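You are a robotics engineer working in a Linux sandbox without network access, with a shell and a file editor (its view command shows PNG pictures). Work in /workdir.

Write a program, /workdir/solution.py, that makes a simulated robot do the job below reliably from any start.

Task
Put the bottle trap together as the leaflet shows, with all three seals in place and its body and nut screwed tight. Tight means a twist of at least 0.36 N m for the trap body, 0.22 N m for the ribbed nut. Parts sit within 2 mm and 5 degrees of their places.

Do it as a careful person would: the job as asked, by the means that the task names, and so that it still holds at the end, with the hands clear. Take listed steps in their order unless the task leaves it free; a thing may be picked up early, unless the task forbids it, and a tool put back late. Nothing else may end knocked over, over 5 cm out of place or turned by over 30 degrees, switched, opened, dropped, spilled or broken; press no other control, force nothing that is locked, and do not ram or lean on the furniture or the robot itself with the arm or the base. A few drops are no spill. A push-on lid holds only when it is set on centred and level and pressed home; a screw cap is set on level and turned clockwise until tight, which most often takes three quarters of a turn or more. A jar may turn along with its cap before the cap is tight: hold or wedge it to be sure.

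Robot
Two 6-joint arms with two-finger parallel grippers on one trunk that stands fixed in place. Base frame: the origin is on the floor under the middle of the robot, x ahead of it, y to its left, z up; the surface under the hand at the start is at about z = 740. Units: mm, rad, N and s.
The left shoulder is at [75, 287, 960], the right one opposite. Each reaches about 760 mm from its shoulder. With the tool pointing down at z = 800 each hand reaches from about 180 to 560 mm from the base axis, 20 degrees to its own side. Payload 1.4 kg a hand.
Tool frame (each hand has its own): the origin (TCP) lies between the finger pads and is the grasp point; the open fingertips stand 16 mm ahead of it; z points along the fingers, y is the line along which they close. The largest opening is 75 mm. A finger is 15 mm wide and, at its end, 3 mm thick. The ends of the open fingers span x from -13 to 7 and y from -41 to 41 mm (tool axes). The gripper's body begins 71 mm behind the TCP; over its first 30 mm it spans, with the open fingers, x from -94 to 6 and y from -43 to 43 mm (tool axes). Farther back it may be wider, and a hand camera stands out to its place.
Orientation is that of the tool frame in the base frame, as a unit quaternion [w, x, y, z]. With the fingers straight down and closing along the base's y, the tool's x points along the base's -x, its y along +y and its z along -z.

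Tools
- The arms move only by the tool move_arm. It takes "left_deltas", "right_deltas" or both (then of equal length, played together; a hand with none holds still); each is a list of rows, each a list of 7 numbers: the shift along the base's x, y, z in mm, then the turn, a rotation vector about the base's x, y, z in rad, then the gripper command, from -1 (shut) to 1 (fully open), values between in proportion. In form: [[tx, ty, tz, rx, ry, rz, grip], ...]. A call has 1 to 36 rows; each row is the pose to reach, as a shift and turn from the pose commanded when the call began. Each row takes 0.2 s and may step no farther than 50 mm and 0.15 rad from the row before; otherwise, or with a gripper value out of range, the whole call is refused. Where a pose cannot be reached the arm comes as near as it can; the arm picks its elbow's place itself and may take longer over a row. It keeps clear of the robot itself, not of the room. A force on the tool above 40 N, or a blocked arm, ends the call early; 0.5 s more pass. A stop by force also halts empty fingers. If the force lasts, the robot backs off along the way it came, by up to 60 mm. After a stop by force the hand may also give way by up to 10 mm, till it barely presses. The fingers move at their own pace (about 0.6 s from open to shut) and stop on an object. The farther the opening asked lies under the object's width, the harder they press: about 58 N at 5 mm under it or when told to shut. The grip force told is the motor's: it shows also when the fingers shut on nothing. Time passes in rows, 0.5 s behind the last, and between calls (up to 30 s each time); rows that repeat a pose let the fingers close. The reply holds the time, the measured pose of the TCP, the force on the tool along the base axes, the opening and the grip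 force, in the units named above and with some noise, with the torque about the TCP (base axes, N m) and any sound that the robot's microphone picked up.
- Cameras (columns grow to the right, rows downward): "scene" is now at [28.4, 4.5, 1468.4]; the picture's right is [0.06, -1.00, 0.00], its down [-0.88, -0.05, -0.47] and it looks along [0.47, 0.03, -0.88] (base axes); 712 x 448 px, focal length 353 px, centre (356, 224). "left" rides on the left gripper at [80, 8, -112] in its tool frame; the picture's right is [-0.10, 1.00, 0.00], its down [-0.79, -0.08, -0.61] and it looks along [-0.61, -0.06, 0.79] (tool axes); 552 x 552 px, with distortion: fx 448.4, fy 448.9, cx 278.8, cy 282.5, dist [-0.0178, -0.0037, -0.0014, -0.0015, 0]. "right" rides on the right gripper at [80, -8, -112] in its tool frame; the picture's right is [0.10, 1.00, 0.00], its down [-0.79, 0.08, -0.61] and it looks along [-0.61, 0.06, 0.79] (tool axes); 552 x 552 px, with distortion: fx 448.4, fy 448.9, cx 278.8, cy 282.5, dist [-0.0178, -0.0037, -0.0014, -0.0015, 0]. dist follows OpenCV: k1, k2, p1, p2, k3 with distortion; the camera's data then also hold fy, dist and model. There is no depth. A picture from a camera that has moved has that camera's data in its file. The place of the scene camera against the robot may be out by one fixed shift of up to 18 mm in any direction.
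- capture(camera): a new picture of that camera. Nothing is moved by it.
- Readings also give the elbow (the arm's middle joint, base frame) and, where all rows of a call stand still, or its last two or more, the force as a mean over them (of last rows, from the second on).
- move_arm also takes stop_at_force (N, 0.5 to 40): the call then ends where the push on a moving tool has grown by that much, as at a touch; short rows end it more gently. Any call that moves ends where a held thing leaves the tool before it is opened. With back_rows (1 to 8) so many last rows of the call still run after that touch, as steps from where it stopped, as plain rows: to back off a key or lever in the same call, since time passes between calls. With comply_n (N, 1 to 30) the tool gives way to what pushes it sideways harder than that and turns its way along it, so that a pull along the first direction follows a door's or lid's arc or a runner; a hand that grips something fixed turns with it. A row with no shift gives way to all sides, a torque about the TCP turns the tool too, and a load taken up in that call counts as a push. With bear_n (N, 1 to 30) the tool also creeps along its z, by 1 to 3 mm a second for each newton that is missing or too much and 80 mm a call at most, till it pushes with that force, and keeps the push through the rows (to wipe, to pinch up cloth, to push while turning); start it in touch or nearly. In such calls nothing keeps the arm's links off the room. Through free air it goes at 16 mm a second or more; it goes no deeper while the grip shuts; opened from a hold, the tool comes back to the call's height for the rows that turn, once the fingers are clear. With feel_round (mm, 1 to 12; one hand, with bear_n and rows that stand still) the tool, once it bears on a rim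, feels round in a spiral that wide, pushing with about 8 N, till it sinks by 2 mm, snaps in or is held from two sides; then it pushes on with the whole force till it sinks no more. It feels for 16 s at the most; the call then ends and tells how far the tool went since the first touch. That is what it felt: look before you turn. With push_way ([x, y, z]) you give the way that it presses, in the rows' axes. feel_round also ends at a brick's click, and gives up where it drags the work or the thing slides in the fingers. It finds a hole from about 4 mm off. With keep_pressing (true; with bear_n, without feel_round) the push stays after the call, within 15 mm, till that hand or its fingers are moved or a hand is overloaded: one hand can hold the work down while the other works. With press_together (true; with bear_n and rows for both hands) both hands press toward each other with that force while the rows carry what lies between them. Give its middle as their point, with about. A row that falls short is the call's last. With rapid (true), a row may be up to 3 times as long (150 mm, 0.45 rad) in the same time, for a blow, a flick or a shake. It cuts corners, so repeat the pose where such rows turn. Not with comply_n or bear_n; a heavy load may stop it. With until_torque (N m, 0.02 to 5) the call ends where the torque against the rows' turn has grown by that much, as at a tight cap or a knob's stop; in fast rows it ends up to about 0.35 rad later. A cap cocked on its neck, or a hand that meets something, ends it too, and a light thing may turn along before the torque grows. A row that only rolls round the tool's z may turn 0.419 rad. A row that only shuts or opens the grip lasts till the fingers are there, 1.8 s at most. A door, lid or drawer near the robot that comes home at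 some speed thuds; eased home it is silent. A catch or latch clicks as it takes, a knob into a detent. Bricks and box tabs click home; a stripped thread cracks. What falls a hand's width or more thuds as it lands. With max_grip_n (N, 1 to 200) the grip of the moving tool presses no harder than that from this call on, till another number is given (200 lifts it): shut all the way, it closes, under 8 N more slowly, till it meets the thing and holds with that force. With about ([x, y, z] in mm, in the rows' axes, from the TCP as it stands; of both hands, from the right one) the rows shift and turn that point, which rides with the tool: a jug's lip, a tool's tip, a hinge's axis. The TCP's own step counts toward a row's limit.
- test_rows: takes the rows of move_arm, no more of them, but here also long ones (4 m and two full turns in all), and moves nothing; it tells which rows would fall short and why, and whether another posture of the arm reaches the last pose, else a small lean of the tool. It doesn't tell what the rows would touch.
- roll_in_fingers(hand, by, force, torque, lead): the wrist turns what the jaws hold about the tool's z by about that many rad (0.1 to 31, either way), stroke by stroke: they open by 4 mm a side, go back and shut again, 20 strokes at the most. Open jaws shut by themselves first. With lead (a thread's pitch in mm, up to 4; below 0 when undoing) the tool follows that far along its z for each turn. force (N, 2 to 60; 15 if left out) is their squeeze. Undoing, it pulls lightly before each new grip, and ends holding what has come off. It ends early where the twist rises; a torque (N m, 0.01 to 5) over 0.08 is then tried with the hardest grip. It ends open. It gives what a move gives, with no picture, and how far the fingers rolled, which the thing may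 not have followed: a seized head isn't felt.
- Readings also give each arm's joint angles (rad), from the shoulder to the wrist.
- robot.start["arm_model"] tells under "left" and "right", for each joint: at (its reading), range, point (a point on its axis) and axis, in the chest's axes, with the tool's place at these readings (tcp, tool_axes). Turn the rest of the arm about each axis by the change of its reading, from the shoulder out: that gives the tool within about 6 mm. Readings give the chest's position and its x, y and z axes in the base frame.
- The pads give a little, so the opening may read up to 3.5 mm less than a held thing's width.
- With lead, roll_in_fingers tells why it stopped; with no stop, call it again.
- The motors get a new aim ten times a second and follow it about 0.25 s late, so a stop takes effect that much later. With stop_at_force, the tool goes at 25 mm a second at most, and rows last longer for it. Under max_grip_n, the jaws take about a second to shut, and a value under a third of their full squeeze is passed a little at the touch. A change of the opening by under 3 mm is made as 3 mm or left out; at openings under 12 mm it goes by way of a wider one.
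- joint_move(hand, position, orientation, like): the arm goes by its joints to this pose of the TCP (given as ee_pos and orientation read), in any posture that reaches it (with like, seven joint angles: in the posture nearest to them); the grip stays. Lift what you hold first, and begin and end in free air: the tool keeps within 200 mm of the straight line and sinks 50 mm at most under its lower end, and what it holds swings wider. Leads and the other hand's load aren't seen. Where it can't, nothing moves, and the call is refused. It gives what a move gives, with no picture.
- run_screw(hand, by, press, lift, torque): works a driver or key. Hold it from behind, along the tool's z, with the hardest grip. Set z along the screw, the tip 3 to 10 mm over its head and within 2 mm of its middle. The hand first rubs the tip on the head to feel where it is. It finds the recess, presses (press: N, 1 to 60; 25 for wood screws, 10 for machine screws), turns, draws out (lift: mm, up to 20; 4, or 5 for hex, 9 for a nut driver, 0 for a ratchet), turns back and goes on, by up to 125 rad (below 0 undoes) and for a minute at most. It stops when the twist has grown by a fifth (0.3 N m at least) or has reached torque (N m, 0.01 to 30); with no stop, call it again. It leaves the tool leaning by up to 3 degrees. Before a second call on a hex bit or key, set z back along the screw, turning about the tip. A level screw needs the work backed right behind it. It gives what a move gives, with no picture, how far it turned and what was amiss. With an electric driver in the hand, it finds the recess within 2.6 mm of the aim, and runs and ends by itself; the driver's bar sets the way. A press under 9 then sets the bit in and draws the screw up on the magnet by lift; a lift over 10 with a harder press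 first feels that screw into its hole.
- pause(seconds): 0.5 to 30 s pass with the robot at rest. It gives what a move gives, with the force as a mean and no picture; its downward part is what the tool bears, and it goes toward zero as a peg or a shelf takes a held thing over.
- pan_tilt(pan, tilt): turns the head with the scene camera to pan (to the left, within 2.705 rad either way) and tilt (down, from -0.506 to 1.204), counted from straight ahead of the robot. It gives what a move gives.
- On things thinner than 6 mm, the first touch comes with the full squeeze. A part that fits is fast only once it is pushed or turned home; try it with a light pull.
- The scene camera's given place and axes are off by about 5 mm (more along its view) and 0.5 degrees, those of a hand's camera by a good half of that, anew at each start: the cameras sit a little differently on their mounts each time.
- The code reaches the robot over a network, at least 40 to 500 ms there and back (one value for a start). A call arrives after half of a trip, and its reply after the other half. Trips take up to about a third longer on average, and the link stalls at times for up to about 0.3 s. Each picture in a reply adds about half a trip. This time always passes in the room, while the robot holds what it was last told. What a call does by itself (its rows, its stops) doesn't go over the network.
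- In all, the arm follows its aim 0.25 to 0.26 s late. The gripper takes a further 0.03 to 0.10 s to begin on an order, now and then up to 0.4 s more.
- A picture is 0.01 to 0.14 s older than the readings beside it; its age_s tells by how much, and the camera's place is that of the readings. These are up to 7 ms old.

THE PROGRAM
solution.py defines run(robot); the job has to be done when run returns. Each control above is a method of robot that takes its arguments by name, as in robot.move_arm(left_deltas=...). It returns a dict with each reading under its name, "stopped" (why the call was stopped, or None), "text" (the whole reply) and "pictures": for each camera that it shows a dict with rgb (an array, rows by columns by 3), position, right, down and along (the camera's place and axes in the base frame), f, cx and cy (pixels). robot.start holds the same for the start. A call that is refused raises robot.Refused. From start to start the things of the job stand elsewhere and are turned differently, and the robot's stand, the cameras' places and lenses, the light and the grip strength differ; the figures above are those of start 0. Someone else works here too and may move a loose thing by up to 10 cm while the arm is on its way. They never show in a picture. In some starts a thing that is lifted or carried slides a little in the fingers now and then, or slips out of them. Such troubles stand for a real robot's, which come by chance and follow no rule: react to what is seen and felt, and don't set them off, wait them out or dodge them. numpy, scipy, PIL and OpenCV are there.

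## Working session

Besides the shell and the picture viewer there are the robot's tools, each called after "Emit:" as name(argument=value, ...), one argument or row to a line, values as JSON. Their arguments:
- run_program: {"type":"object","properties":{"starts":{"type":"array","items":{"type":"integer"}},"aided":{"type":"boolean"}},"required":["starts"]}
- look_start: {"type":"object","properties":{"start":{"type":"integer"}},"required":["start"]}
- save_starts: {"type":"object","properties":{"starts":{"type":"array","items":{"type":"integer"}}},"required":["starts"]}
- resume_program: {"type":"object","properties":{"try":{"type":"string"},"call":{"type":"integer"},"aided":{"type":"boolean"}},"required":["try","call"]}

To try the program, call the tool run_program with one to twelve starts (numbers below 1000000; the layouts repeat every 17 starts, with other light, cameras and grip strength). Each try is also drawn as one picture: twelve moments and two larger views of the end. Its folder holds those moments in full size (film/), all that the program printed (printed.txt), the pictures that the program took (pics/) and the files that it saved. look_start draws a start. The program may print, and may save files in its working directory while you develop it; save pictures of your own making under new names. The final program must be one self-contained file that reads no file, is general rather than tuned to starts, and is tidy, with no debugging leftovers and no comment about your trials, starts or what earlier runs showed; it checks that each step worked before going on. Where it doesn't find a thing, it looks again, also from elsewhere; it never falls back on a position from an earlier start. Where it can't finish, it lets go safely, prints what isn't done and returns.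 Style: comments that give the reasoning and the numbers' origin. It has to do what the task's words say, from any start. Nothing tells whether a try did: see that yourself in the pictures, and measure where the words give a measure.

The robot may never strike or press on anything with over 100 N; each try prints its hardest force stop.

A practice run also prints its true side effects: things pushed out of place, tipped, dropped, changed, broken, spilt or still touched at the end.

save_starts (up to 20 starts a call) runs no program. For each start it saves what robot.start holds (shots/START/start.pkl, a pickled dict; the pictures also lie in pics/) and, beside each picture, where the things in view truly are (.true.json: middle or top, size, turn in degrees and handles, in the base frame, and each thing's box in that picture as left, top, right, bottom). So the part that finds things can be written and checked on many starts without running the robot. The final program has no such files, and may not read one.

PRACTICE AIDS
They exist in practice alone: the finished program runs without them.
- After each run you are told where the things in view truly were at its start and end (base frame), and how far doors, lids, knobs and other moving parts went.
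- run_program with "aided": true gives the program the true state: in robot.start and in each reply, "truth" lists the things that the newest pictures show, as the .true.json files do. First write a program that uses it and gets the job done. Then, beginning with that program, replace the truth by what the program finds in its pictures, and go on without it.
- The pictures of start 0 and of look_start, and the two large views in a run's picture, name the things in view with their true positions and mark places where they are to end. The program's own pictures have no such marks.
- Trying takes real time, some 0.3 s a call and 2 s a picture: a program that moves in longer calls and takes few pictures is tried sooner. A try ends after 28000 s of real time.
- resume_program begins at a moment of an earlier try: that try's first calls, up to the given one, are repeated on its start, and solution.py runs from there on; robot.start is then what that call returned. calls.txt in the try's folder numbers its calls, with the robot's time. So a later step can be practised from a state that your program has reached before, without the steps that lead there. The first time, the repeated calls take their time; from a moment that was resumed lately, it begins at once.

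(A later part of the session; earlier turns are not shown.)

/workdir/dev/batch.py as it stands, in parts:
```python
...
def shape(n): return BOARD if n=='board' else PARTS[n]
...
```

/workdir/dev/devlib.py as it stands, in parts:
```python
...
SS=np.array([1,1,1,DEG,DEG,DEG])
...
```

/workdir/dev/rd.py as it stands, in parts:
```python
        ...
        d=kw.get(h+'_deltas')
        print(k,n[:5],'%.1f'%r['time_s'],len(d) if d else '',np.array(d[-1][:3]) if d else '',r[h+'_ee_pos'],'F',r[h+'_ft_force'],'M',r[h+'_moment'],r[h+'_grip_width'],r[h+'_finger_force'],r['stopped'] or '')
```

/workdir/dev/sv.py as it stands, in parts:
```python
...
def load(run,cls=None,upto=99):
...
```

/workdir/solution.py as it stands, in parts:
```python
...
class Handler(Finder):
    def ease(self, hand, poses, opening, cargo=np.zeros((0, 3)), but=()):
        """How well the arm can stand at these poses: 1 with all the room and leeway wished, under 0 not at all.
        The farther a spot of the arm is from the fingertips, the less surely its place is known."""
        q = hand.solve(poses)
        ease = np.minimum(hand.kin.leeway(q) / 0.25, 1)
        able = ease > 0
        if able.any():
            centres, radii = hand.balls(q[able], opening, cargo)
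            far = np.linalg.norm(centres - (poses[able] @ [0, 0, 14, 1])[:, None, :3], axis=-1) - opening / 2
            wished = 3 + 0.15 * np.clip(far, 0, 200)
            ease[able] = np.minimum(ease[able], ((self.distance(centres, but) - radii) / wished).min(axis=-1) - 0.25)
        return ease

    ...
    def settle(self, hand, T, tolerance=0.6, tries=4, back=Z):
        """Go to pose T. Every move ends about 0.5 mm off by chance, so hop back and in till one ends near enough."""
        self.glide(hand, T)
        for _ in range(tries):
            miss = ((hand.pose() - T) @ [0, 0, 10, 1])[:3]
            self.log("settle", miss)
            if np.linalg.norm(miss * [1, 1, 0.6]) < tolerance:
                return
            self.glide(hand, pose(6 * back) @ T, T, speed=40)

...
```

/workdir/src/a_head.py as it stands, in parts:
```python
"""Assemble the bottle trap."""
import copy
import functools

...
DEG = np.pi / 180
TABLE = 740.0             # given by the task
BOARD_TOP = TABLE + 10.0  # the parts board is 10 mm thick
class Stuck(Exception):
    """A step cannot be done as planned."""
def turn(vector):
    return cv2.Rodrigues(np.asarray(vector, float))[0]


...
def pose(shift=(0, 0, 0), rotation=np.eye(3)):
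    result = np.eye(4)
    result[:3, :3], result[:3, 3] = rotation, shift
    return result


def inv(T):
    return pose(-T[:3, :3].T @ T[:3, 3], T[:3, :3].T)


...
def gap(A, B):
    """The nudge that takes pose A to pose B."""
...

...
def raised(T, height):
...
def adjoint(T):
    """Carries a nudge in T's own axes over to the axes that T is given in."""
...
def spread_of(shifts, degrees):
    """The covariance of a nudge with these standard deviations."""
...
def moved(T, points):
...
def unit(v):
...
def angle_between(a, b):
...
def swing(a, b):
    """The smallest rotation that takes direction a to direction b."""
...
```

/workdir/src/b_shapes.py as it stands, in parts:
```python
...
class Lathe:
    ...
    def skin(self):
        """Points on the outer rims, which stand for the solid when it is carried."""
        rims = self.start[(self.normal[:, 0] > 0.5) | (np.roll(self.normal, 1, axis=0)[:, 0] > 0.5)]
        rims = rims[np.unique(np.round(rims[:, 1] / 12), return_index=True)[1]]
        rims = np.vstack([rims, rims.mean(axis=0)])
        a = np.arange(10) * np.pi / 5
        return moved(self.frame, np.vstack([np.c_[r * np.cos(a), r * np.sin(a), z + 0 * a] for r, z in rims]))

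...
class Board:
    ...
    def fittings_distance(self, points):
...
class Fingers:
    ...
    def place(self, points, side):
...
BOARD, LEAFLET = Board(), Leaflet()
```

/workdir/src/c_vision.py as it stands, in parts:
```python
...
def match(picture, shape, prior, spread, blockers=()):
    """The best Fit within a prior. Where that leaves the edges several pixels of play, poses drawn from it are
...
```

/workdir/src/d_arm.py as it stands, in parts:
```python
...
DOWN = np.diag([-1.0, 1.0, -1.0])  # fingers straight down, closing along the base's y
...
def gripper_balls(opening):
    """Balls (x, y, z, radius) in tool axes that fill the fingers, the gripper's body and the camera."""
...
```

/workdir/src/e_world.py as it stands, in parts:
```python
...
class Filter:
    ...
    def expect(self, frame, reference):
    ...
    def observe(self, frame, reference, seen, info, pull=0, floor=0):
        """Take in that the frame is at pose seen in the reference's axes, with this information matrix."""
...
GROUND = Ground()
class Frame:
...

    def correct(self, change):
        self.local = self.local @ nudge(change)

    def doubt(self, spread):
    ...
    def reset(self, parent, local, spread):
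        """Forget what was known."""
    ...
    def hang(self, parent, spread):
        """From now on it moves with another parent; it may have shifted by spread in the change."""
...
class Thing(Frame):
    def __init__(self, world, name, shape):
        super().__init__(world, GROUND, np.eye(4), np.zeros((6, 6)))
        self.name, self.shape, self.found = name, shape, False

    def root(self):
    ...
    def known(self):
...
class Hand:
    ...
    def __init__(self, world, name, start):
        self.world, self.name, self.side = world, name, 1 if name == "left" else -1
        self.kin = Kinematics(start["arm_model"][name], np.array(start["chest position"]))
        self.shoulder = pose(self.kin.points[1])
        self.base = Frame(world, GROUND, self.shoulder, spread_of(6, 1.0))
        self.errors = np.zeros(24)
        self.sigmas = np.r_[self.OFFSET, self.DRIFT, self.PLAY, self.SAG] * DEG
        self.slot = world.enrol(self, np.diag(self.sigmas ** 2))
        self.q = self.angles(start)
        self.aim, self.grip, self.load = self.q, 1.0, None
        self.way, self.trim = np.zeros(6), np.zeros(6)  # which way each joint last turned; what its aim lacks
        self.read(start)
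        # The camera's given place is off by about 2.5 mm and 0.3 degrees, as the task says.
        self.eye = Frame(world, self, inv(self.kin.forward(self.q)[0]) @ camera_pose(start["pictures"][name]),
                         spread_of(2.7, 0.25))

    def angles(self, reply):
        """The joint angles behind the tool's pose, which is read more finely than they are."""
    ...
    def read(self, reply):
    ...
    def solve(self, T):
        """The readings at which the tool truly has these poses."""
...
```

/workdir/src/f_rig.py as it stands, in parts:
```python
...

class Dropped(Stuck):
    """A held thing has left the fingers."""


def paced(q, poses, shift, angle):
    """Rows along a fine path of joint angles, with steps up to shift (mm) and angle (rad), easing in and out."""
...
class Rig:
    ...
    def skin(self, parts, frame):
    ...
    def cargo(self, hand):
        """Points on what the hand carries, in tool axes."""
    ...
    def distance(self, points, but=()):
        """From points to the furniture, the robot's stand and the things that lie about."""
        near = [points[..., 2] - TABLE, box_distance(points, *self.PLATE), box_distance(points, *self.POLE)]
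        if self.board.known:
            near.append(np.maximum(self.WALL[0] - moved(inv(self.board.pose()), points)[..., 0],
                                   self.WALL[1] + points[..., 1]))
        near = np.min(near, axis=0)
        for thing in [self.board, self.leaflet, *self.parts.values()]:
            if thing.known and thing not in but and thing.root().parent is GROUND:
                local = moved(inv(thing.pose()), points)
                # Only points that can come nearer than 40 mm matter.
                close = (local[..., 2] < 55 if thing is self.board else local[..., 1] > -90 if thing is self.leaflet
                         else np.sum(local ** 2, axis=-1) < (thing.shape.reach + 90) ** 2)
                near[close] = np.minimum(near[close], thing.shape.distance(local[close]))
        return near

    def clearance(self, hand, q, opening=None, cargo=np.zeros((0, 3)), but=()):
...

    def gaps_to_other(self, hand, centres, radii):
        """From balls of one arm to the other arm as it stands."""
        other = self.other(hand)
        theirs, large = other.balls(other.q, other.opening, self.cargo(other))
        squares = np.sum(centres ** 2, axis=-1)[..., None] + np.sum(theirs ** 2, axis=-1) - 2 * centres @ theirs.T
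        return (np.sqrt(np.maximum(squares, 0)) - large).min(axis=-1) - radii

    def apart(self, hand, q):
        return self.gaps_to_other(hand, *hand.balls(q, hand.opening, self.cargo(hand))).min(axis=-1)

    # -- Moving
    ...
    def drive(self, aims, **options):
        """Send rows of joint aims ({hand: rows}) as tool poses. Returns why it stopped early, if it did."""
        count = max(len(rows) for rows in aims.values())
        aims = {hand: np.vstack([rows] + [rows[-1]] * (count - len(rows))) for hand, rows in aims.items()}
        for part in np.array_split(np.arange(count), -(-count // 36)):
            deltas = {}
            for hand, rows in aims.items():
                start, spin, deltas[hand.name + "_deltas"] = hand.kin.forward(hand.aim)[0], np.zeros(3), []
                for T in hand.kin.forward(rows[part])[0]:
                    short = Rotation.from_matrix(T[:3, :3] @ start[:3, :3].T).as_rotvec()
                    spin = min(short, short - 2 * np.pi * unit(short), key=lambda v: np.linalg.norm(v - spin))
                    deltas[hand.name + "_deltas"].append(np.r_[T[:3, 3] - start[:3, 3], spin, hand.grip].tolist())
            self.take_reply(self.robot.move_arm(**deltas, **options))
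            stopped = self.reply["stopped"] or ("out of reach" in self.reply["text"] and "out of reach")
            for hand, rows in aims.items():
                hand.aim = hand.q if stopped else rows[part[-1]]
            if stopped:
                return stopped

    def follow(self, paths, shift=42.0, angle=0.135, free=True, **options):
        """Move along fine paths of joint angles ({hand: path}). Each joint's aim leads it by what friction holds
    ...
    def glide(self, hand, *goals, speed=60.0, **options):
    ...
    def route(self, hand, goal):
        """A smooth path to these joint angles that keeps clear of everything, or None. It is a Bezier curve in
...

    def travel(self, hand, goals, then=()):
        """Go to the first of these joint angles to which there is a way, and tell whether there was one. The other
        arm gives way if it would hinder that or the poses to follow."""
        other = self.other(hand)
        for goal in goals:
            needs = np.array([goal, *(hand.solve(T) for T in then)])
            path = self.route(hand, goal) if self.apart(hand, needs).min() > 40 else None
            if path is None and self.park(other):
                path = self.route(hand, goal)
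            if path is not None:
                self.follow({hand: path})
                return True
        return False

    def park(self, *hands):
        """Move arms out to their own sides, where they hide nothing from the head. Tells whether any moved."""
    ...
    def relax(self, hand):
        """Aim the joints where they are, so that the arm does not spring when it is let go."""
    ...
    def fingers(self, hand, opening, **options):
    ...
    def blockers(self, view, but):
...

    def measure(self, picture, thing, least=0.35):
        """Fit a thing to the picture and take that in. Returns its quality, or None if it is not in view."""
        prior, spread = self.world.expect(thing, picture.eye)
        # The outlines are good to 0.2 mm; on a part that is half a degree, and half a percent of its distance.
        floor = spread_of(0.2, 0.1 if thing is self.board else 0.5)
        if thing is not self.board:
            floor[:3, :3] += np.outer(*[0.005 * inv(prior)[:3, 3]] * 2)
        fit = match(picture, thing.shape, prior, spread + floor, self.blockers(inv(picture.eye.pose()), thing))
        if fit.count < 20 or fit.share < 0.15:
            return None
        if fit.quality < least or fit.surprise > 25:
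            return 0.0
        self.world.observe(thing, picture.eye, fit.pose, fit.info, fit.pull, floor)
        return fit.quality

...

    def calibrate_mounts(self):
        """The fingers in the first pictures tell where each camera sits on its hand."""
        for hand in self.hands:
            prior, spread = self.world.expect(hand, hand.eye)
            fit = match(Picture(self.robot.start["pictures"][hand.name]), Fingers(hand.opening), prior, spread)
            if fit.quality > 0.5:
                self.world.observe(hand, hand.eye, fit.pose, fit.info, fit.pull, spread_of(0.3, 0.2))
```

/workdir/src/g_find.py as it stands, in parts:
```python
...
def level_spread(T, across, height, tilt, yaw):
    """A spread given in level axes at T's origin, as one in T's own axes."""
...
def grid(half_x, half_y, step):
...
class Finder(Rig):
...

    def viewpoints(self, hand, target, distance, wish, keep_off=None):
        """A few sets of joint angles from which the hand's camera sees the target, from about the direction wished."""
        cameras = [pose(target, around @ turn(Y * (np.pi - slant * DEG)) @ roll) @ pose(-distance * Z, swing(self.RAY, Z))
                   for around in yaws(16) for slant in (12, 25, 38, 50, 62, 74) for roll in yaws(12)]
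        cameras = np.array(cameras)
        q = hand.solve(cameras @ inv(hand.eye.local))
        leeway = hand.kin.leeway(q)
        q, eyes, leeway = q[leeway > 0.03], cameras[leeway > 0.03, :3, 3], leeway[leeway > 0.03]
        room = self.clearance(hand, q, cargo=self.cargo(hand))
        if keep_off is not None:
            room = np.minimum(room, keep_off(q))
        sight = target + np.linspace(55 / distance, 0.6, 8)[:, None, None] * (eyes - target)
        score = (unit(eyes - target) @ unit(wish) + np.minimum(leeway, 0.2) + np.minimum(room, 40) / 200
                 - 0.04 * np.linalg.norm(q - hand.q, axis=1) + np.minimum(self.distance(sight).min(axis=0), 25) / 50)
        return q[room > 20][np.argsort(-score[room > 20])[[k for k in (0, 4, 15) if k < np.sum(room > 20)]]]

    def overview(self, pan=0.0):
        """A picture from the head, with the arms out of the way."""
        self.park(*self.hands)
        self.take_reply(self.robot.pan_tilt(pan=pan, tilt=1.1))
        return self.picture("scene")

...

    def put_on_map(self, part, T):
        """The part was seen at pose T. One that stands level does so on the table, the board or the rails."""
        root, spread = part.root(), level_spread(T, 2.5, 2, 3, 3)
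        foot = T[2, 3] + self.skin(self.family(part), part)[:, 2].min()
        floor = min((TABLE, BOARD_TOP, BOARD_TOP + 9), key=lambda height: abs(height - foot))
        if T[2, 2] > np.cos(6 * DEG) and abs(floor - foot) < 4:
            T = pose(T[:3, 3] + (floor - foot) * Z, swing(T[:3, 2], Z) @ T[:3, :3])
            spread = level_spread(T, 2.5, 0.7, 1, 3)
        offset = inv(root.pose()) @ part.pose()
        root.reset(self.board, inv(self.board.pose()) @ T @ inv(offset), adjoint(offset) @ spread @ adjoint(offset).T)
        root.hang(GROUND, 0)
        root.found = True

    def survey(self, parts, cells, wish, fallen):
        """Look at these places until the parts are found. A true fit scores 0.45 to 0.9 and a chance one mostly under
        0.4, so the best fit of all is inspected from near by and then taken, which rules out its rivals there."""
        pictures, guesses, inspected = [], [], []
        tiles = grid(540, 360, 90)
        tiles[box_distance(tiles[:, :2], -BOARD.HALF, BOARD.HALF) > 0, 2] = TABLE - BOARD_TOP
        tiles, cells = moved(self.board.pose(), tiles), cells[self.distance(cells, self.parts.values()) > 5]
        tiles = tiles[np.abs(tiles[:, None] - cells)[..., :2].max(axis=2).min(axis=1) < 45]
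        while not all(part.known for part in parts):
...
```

```bash
cd /workdir; cp -r src dev/src_027; python - <<'E'
import re
p='src/f_rig.py'; s=open(p).read()
s=s.replace('''class Dropped(Stuck):
    """A held thing has left the fingers."""


''','')
s=s.replace('''        near = np.min(near, axis=0)
        for thing in [self.board, self.leaflet, *self.parts.values()]:
''','''        # A part that is missing may be standing anywhere.
        near += [points[..., 2] - BOARD_TOP - 2 * part.shape.half for part in self.parts.values()
                 if not part.known and part not in but]
        near = np.min(near, axis=0)
        for thing in [self.board, self.leaflet, *self.parts.values()]:
''')
s=s.replace('''    def gaps_to_other(self, hand, centres, radii):
        """From balls of one arm to the other arm as it stands."""
        other = self.other(hand)
        theirs, large = other.balls(other.q, other.opening, self.cargo(other))
''','''    def gaps_to_other(self, hand, centres, radii, stance=None):
        """From balls of one arm to the other arm, as it stands or at these joint angles."""
        other = self.other(hand)
        theirs, large = other.balls(other.q if stance is None else stance, other.opening, self.cargo(other))
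''')
s=s.replace('''    def apart(self, hand, q):
        return self.gaps_to_other(hand, *hand.balls(q, hand.opening, self.cargo(hand))).min(axis=-1)
''','''    def apart(self, hand, q, stance=None):
        return self.gaps_to_other(hand, *hand.balls(q, hand.opening, self.cargo(hand)), stance).min(axis=-1)
''')
s=s.replace('''            if stopped:
                return stopped

''','''            if any(hand.load and not hand.holds() for hand in self.hands) or "left the tool" in (stopped or ""):
                raise Stuck("a part slipped out of the fingers")
            if stopped:
                return stopped

''')
s=s.replace('''    def travel(self, hand, goals, then=()):
        """Go to the first of these joint angles to which there is a way, and tell whether there was one. The other
        arm gives way if it would hinder that or the poses to follow."""
        other = self.other(hand)
        for goal in goals:
            needs = np.array([goal, *(hand.solve(T) for T in then)])
            path = self.route(hand, goal) if self.apart(hand, needs).min() > 40 else None
            if path is None and self.park(other):
''','''    def travel(self, hand, goals, then=(), first=True):
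        """Go to the first of these joint angles to which there is a way, and tell whether there was one. If this arm
        comes first, the other gives way where it would hinder that or the poses to follow."""
        for goal in goals:
            needs = np.array([goal, *(hand.solve(T) for T in then)])
            path = self.route(hand, goal) if not first or self.apart(hand, needs).min() > 40 else None
            if path is None and first and self.park(self.other(hand)):
''')
a=s.index('    def measure(self'); b=s.index('    def calibrate_mounts')
s=s[:a]+'''    def jolt(self, part, shift, degrees):
        """The part may have moved by about this much, with all that is built together with it."""
        root = part.root()
        if root.standing:
            root.doubt(spread_of((shift, shift, 0), (0, 0, 2 * degrees)))
        else:
            lever = adjoint(inv(root.pose()) @ part.pose())
            root.doubt(lever @ spread_of(shift, degrees) @ lever.T)

    def fit(self, picture, thing):
        """The thing's best fit near its expected place, and the error that even a perfect one has."""
        prior, spread = self.world.expect(thing, picture.eye)
        # The outlines are good to 0.2 mm; on a part that is half a degree, and half a percent of its distance.
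        floor = spread_of(0.2, 0.1 if thing is self.board else 0.5)
        if thing is not self.board:
            floor[:3, :3] += np.outer(*[0.005 * inv(prior)[:3, 3]] * 2)
        return match(picture, thing.shape, prior, spread + floor, self.blockers(inv(picture.eye.pose()), thing)), floor

    def measure(self, picture, thing, least=0.35, seek=False):
        """Fit a thing to the picture and take that in. Returns its quality, or None if it is not in view. With seek,
        a poor fit is tried again as if the thing had been pushed."""
        fit, floor = self.fit(picture, thing)
        if fit.count < 20 or fit.share < 0.15:
            return None
        if seek and fit.quality < 0.5:
            before = self.world.cov.copy()
            self.jolt(thing, 5, 8)
            wide = self.fit(picture, thing)[0]
            if wide.share > 0.3 and wide.quality > max(0.42, fit.quality + 0.12):
                self.log("wide", thing.name, fit.quality, wide.quality, gap(fit.pose, wide.pose) / SS)
                fit = wide
            else:
                self.world.cov = before
        if fit.quality < least or fit.surprise > 25:
            return 0.0
        self.world.observe(thing, picture.eye, fit.pose, fit.info, fit.pull, floor)
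        return fit.quality

    def look(self, camera, *things):
        """Take a picture and measure the board, these things, and the others that are in view."""
        picture = self.picture(camera)
        self.measure(picture, self.board)
        seen = {thing: self.measure(picture, thing, seek=True) for thing in things}
        return {part: seen[part] if part in seen else self.measure(picture, part, 0.5)
                for part in self.parts.values() if part.known}

'''+s[b:]
open(p,'w').write(s)

p='src/e_world.py'; s=open(p).read()
s=s.replace('''        self.name, self.shape, self.found = name, shape, False
''','''        self.name, self.shape = name, shape
        self.found = self.standing = False  # standing: it has been set upright on the board and left there
''')
s=s.replace('''        self.aim, self.grip, self.load = self.q, 1.0, None
''','''        self.aim, self.grip = self.q, 1.0
        self.load, self.width = None, 0.0  # the part in its fingers, and their opening when they took it
''')
s=s.replace('''    def correct(self, change):
        self.errors, self.tool = self.errors + change, None
''','''    def holds(self):
        return self.opening > self.width / 2

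    def correct(self, change):
        self.errors, self.tool = self.errors + change, None
''')
open(p,'w').write(s)

p='src/g_find.py'; s=open(p).read()
a=s.index('    def viewpoints(self'); b=s.index('    def overview')
s=s[:a]+'''    def viewpoints(self, hand, target, distance, wish, stances=()):
        """A few sets of joint angles from which the hand's camera sees the target, from about the direction wished.
        They keep clear of the other arm in these stances."""
        cameras = [pose(target, around @ turn(Y * (np.pi - slant * DEG)) @ roll) @ pose(-distance * Z, swing(self.RAY, Z))
                   for around in yaws(16) for slant in (12, 25, 38, 50, 62, 74) for roll in yaws(12)]
        cameras = np.array(cameras)
        q = hand.solve(cameras @ inv(hand.eye.local))
        leeway = hand.kin.leeway(q)
        q, eyes, leeway = q[leeway > 0.03], cameras[leeway > 0.03, :3, 3], leeway[leeway > 0.03]
        room = self.clearance(hand, q, cargo=self.cargo(hand))
        sight = target + np.linspace(55 / distance, 0.6, 8)[:, None, None] * (eyes - target)
        clear = self.distance(sight, [part for part in self.parts.values() if not part.known])
        for stance in stances:
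            room = np.minimum(room, self.apart(hand, q, stance) - 15)
            clear = np.minimum(clear, self.gaps_to_other(hand, sight, 0, stance))
        score = (unit(eyes - target) @ unit(wish) + np.minimum(leeway, 0.2) + np.minimum(room, 40) / 200
                 - 0.04 * np.linalg.norm(q - hand.q, axis=1) + np.minimum(clear.min(axis=0), 25) / 50)
        return q[room > 20][np.argsort(-score[room > 20])[[k for k in (0, 4, 15) if k < np.sum(room > 20)]]]

'''+s[b:]
a=s.index('    def put_on_map'); b=s.index('    def survey')
s=s[:a]+'''    def put_on_map(self, part, T):
        """The part was seen at pose T. One that stands level does so on the table or the board, a seal also on rails."""
        root, spread = part.root(), level_spread(T, 3, 4, 4, 4)
        foot = T[2, 3] + (self.skin(self.family(part), part) @ T[2, :3]).min()
        floors = [TABLE, BOARD_TOP] + [BOARD_TOP + 9] * (part.shape.paint != "plain")
        floor = min(floors, key=lambda height: abs(height - foot))
        if T[2, 2] > np.cos(6 * DEG) and abs(floor - foot) < 4:
            T = pose(T[:3, 3] + (floor - foot) * Z, swing(T[:3, 2], Z) @ T[:3, :3])
            spread = level_spread(T, 3, 2, 1.5, 3)
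        offset = inv(root.pose()) @ part.pose()
        root.reset(self.board, inv(self.board.pose()) @ T @ inv(offset), adjoint(offset) @ spread @ adjoint(offset).T)
        root.hang(GROUND, 0)
        root.found = True

'''+s[b:]
open(p,'w').write(s)

p='src/b_shapes.py'; s=open(p).read()
s=s.replace('''        rims = rims[np.unique(np.round(rims[:, 1] / 12), return_index=True)[1]]
        rims = np.vstack([rims, rims.mean(axis=0)])
''','''        rims = rims[np.unique(np.round(rims[:, 1] / 12), return_index=True)[1]]
        rims = np.vstack([rims, rims.mean(axis=0), [rims[:, 0].min(), self.start[:, 1].min()]])
''')
open(p,'w').write(s)
E
cat > src/h_hands.py <<'E'


# ---------------------------------------------------------------------------------------------------------------
# Picking up and setting down.

ROLLS = np.array([pose(rotation=R) for R in yaws(24)])
STANDOFF = pose(-35 * Z)  # from here the tool comes in along its fingers


class Grasp:
    """How the fingers take a part: they close across its axis, or on a ring's wall at that radius, with their
    lowest corner at height tip. It lists the tool's poses in the part's axes, by tilt and by roll."""

    def __init__(self, tip, width, force, wall=0.0, play=14.0):
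        self.tip, self.width, self.force, self.opening = tip, width, force, min(75.0, width + play)
        kinds = [(side, k * 15 * DEG) for side in sorted({wall, -wall}) for k in range(-11, 13)]
        self.tilts = np.array(kinds)[:, 1:]
        # The pads' ends are 14 mm squares, 9 mm ahead of the TCP.
        self.poses = np.array([ROLLS @ pose((0, side, tip + 7 * (abs(np.sin(tilt)) + abs(np.cos(tilt)))),
                                            turn(Y * tilt) @ DOWN) @ pose(-9 * Z) for side, tilt in kinds])
        self.plumb = self.poses[11]


# The first grasp is the one to fit the part with; the long parts have another for laying them elsewhere.
GRASPS = {
    "cup": [Grasp(5.0, 60.0, 20)],
    "seal": [Grasp(-3.0, 3.4, 20, wall=28.35)],
    "body": [Grasp(28.0, 44.4, 50, play=20)],
    "tube": [Grasp(41.0, 37.4, 30, play=20), Grasp(-15.0, 31.7, 30, play=20)],
    "cone": [Grasp(0.0, 5.5, 20, wall=19.25)],
    "nut": [Grasp(-4.0, 52.6, 30)],
    "pipe": [Grasp(28.0, 48.0, 30, play=18), Grasp(-10.0, 31.8, 30, play=20)],
    "washer": [Grasp(-2.5, 6.6, 20, wall=17.1, play=12)],
}
Plan = collections.namedtuple("Plan", "worth ease hand grasp tool")


def coaxial(T, target):
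    """Pose T brought to the target's place and axis, with the least turn."""
    return pose(target[:3, 3], swing(T[:3, 2], target[:3, 2]) @ T[:3, :3])


class Handler(Finder):
    def ease(self, hand, poses, opening, but=()):
        """How well the arm can stand at these poses: 1 with all the room and leeway wished, under 0 not at all.
        The farther a spot of the arm is from the fingertips, the less surely its place is known."""
        q = hand.solve(poses)
        ease = np.minimum(hand.kin.leeway(q) / 0.25, 1)
        able = ease > 0
        if able.any():
            centres, radii = hand.balls(q[able], opening)
            far = np.linalg.norm(centres - (poses[able] @ [0, 0, 14, 1])[:, None, :3], axis=-1) - opening / 2
            wished = 3 + 0.15 * np.clip(far, 0, 200)
            ease[able] = np.minimum(ease[able], ((self.distance(centres, but) - radii) / wished).min(axis=-1) - 0.25)
        return ease

    def access(self, hand, poses, opening, rise, but, wanted=True):
        """The ease of the wanted poses, of coming to them along the fingers and of rising straight up from them."""
        ease = np.where(wanted, np.ones(poses.shape[:-2]), -1.0)
        for stage in (raised(poses, 3), poses @ STANDOFF, raised(poses, rise)):
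            able = ease > 0
            if able.any():
                ease[able] = np.minimum(ease[able], self.ease(hand, stage[able], opening, but))
        return ease

    def unhindered(self, part, grasp):
        """Which of a grasp's poses touch the part, and what is built on it, with nothing but the pads."""
        free = np.ones(grasp.poses.shape[:2], bool)
        for opening in (grasp.width, grasp.opening):
            balls = gripper_balls(opening)
            balls = balls[balls[:, 2] < 0]
            for member in self.family(part):
                poses = inv(member.pose()) @ part.pose() @ grasp.poses[free]
                centres = balls[:, :3] @ poses[:, :3, :3].swapaxes(1, 2) + poses[:, None, :3, 3]
                free[free] = (member.shape.distance(centres) - balls[:, 3]).min(axis=1) > -0.6
        return free

    def plans(self, part, sources, targets, rise=25, grasps=1):
        """The best Plan to take the part from each source pose to each target, where any roll about its axis will do."""
        family, found = self.family(part), []
        for hand, grasp in itertools.product(self.hands, GRASPS[part.name][:grasps]):
            free = self.unhindered(part, grasp)
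            takes = [self.access(hand, T @ grasp.poses, grasp.opening, 25, family, free) for T in sources]
            useful = np.max(takes, axis=(0, 2))[:, None] > 0
            leaves = [self.access(hand, T @ grasp.poses, grasp.opening, rise, family, useful).max(axis=1, keepdims=True)
                      for T in targets]
            found.append([])
            for source, take in zip(sources, takes):
                # Between equals: straight on the part's axis, which holds it best, and far from the joints' ends.
                liking = 0.1 * np.clip(hand.kin.leeway(hand.solve(source @ grasp.poses)), 0, 1) - 0.25 * np.abs(grasp.tilts)
                for leave in leaves:
                    ease = np.minimum(take, leave)
                    worth = np.where(ease > 0, ease + 0.05 * (take + leave) + liking * np.minimum(2 * ease, 1), -1)
                    k = np.unravel_index(worth.argmax(), worth.shape)
                    found[-1].append(Plan(worth[k], ease[k], hand, grasp, grasp.poses[k]))
        return [max(rivals, key=lambda plan: plan.worth) for rivals in zip(*found)]

    def spots(self, part, radius, count):
        """Some places on the bare board for a thing of this radius, the roomiest first, with the room there."""
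        local = grid(*(BOARD.HALF - radius - 15), 10)
        points = moved(self.board.pose(), local[BOARD.fittings_distance(local) > radius + 12])
        others = [other for other in self.parts.values() if other.root() is not part.root() and other.root().parent is GROUND]
        skins = self.skin(others, GROUND)
        room = np.linalg.norm(points[:, None, :2] - skins[:, :2], axis=2).min(axis=1, initial=200) - radius
        # Both arms work best about 300 mm ahead of their shoulders.
        liking = np.minimum(room, 70) - 0.1 * np.hypot(points[:, 0] - 370, np.abs(points[:, 1]) - 200)
        chosen = []
        for k in np.argsort(-liking):
            if room[k] > 12 and len(chosen) < count and all(np.linalg.norm(points[k] - points[j]) > 65 for j in chosen):
                chosen.append(k)
        return points[chosen], room[chosen]

    def resting(self, part, spot, attitude=np.eye(3)):
        return pose(spot - (self.skin(self.family(part), part) @ attitude[2]).min() * Z, attitude)

    def settle(self, hand, T, tolerance, back=Z):
        """Go to pose T. Every move ends about 0.5 mm off by chance, so hop back and in till one ends near enough."""
        self.glide(hand, T)
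        for _ in range(4):
            miss = ((hand.pose() - T) @ [0, 0, 10, 1])[:3]
            if np.linalg.norm(miss - 0.5 * (miss @ back) * back) < tolerance:
                return
            self.glide(hand, pose(6 * back) @ T, T, speed=40)

    def lose(self, part):
        """The part is not where it should be, and will have to be found."""
        part.root().hang(GROUND, 0)
        part.root().found = part.root().standing = False
        return Stuck("the %s is not where it was" % part.name)

    def close_in(self, hand, part, grasp, tool, then=()):
        """Bring the open fingers round the part, to this pose of the tool in its axes."""
        hand.grip = grasp.opening / 37.5 - 1
        T = part.pose() @ tool
        if not self.travel(hand, [hand.solve(T @ STANDOFF)], [T, *then]):
            raise Stuck("no way to the " + part.name)
        for standoff, tolerance in ((22, 2.5), (0, 0.8 if grasp.width < 10 else 1.5)):
            self.jolt(part, 1.5, 2)
            seen = self.look(hand.name, part)
            self.log("close in", part.name, seen[part])
            if not any(seen[member] for member in self.family(part)):
                raise self.lose(part)
            self.settle(hand, part.pose() @ tool @ pose(-standoff * Z), tolerance, -T[:3, 2])

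    def clasp(self, hand, part, grasp, force):
        """Shut the fingers and check by their opening that they have the part; the pads give by up to 3.5 mm."""
        self.fingers(hand, 0, max_grip_n=force)
        self.log("clasp", part.name, hand.opening, self.reply[hand.name + "_finger_force"])
        if not max(grasp.width - 3.5, grasp.width / 2) < hand.opening < grasp.width + 3.5:
            self.fingers(hand, grasp.opening)
            self.jolt(part, 4, 5)
            raise Stuck("the fingers missed the " + part.name)
        hand.load, hand.width = part, hand.opening

    def unclasp(self, hand, opening):
        self.relax(hand)
        hand.load = None
        self.fingers(hand, opening)

    def pass_to(self, part, parent):
        """From now on the part moves with this hand or stays on the ground; the change shifts it a little."""
        part.root().hang(parent, 0)
        part.root().standing = False
        self.jolt(part, 1.5, 2.5)

    def pick(self, part, plan):
        hand = plan.hand
        self.close_in(hand, part, plan.grasp, plan.tool)
        self.clasp(hand, part, plan.grasp, plan.grasp.force)
        self.pass_to(part, hand)
        self.glide(hand, raised(hand.pose(), 25))
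        seen = self.look(hand.name, part)
        self.log("held", part.name, seen[part], gap(inv(plan.tool), inv(hand.pose()) @ part.pose()) / SS)
        return hand

    def aimed(self, hand, target):
        """The tool's pose that puts what it holds on the target's place and axis."""
        return coaxial(hand.load.pose(), target) @ inv(hand.load.pose()) @ hand.pose()

    def roll_ease(self, hand, target, rise):
        """The tool's poses that put what it holds at the target, all round its axis, and their ease."""
        poses = target @ ROLLS @ inv(hand.load.pose()) @ hand.pose()
        return poses, self.access(hand, poses, hand.width + 18, rise, self.family(hand.load))

    def carry(self, hand, target, rise):
        """Bring what the hand holds to this height over the target pose. Returns the tool's pose at the target."""
        poses, ease = self.roll_ease(hand, target, rise)
        order = np.argsort(-ease - 0.1 * hand.kin.leeway(hand.solve(poses)))[:np.minimum(np.sum(ease > 0), 3)]
        self.log("carry", hand.load.name, ease.max())
        for T in poses[order]:
            if self.travel(hand, [hand.solve(raised(T, rise))], [T]):
                return T
        raise Stuck("no way to take the %s to its place" % hand.load.name)

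    def release(self, hand):
        part = hand.load
        self.unclasp(hand, hand.width + 16)
        self.pass_to(part, GROUND)
        self.glide(hand, hand.pose() @ STANDOFF)

    def set_down(self, hand, target):
        """Put what the hand holds on the board. Aimed 1.5 mm too low, the soft arm leans on it with about 1 N."""
        part = hand.load
        self.carry(hand, target, 25)
        self.jolt(part, 1.5, 2.5)
        self.look(hand.name, part)
        self.glide(hand, raised(self.aimed(hand, target), 4))
        self.glide(hand, raised(self.aimed(hand, target), -1.5), speed=30, free=False)
        self.release(hand)
        seen = self.look(hand.name, part)
        self.log("set down", part.name, seen[part], gap(target, part.pose()) / SS)
        if not any(seen[member] for member in self.family(part)):
            raise self.lose(part)

    def relay(self, part, target, rise):
        """The best place to put the part on its way: the Plan to get it there, the pose, and the ease of both legs."""
        stops = [self.resting(part, spot) for spot in self.spots(part, 30, 4)[0]]
        if part.name in ("tube", "pipe", "cup"):
            stops += [self.resting(part, spot, R @ turn(X * np.pi / 2))
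                      for spot in self.spots(part, part.shape.reach, 3)[0] for R in yaws(6)]
        legs = zip(self.plans(part, [part.pose()], stops, grasps=2), self.plans(part, stops, [target], rise), stops)
        first, second, stop = max(legs, key=lambda leg: min(leg[0].worth, leg[1].worth) + 0.2 * leg[1].worth)
        return first, stop, min(first.ease, second.ease)

    def fetch(self, part, target, rise):
        """Pick the part up so that it can be put at the target; if no hand can do that, by way of another place."""
        plan, = self.plans(part, [part.pose()], [target], rise)
        if plan.ease < 0.3:
            first, stop, ease = self.relay(part, target, rise)
            self.log("relay", part.name, plan.ease, ease, first.hand.name, stop[:3, 3], stop[:3, 2])
            if ease > max(plan.ease, 0) + 0.1:
                self.set_down(self.pick(part, first), stop)
                plan, = self.plans(part, [part.pose()], [target], rise)
        self.log("plan", part.name, plan.ease, plan.hand.name, "tilt", angle_between(plan.tool[:3, 2], -Z) / DEG)
        if plan.ease <= 0:
            raise Stuck("no hand can take the %s to its place" % part.name)
        return self.pick(part, plan)
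E
sed -i 's/^import copy$/import collections\nimport copy/; s/^import functools$/import functools\nimport itertools/' src/a_head.py
```

```text
(no output)
```

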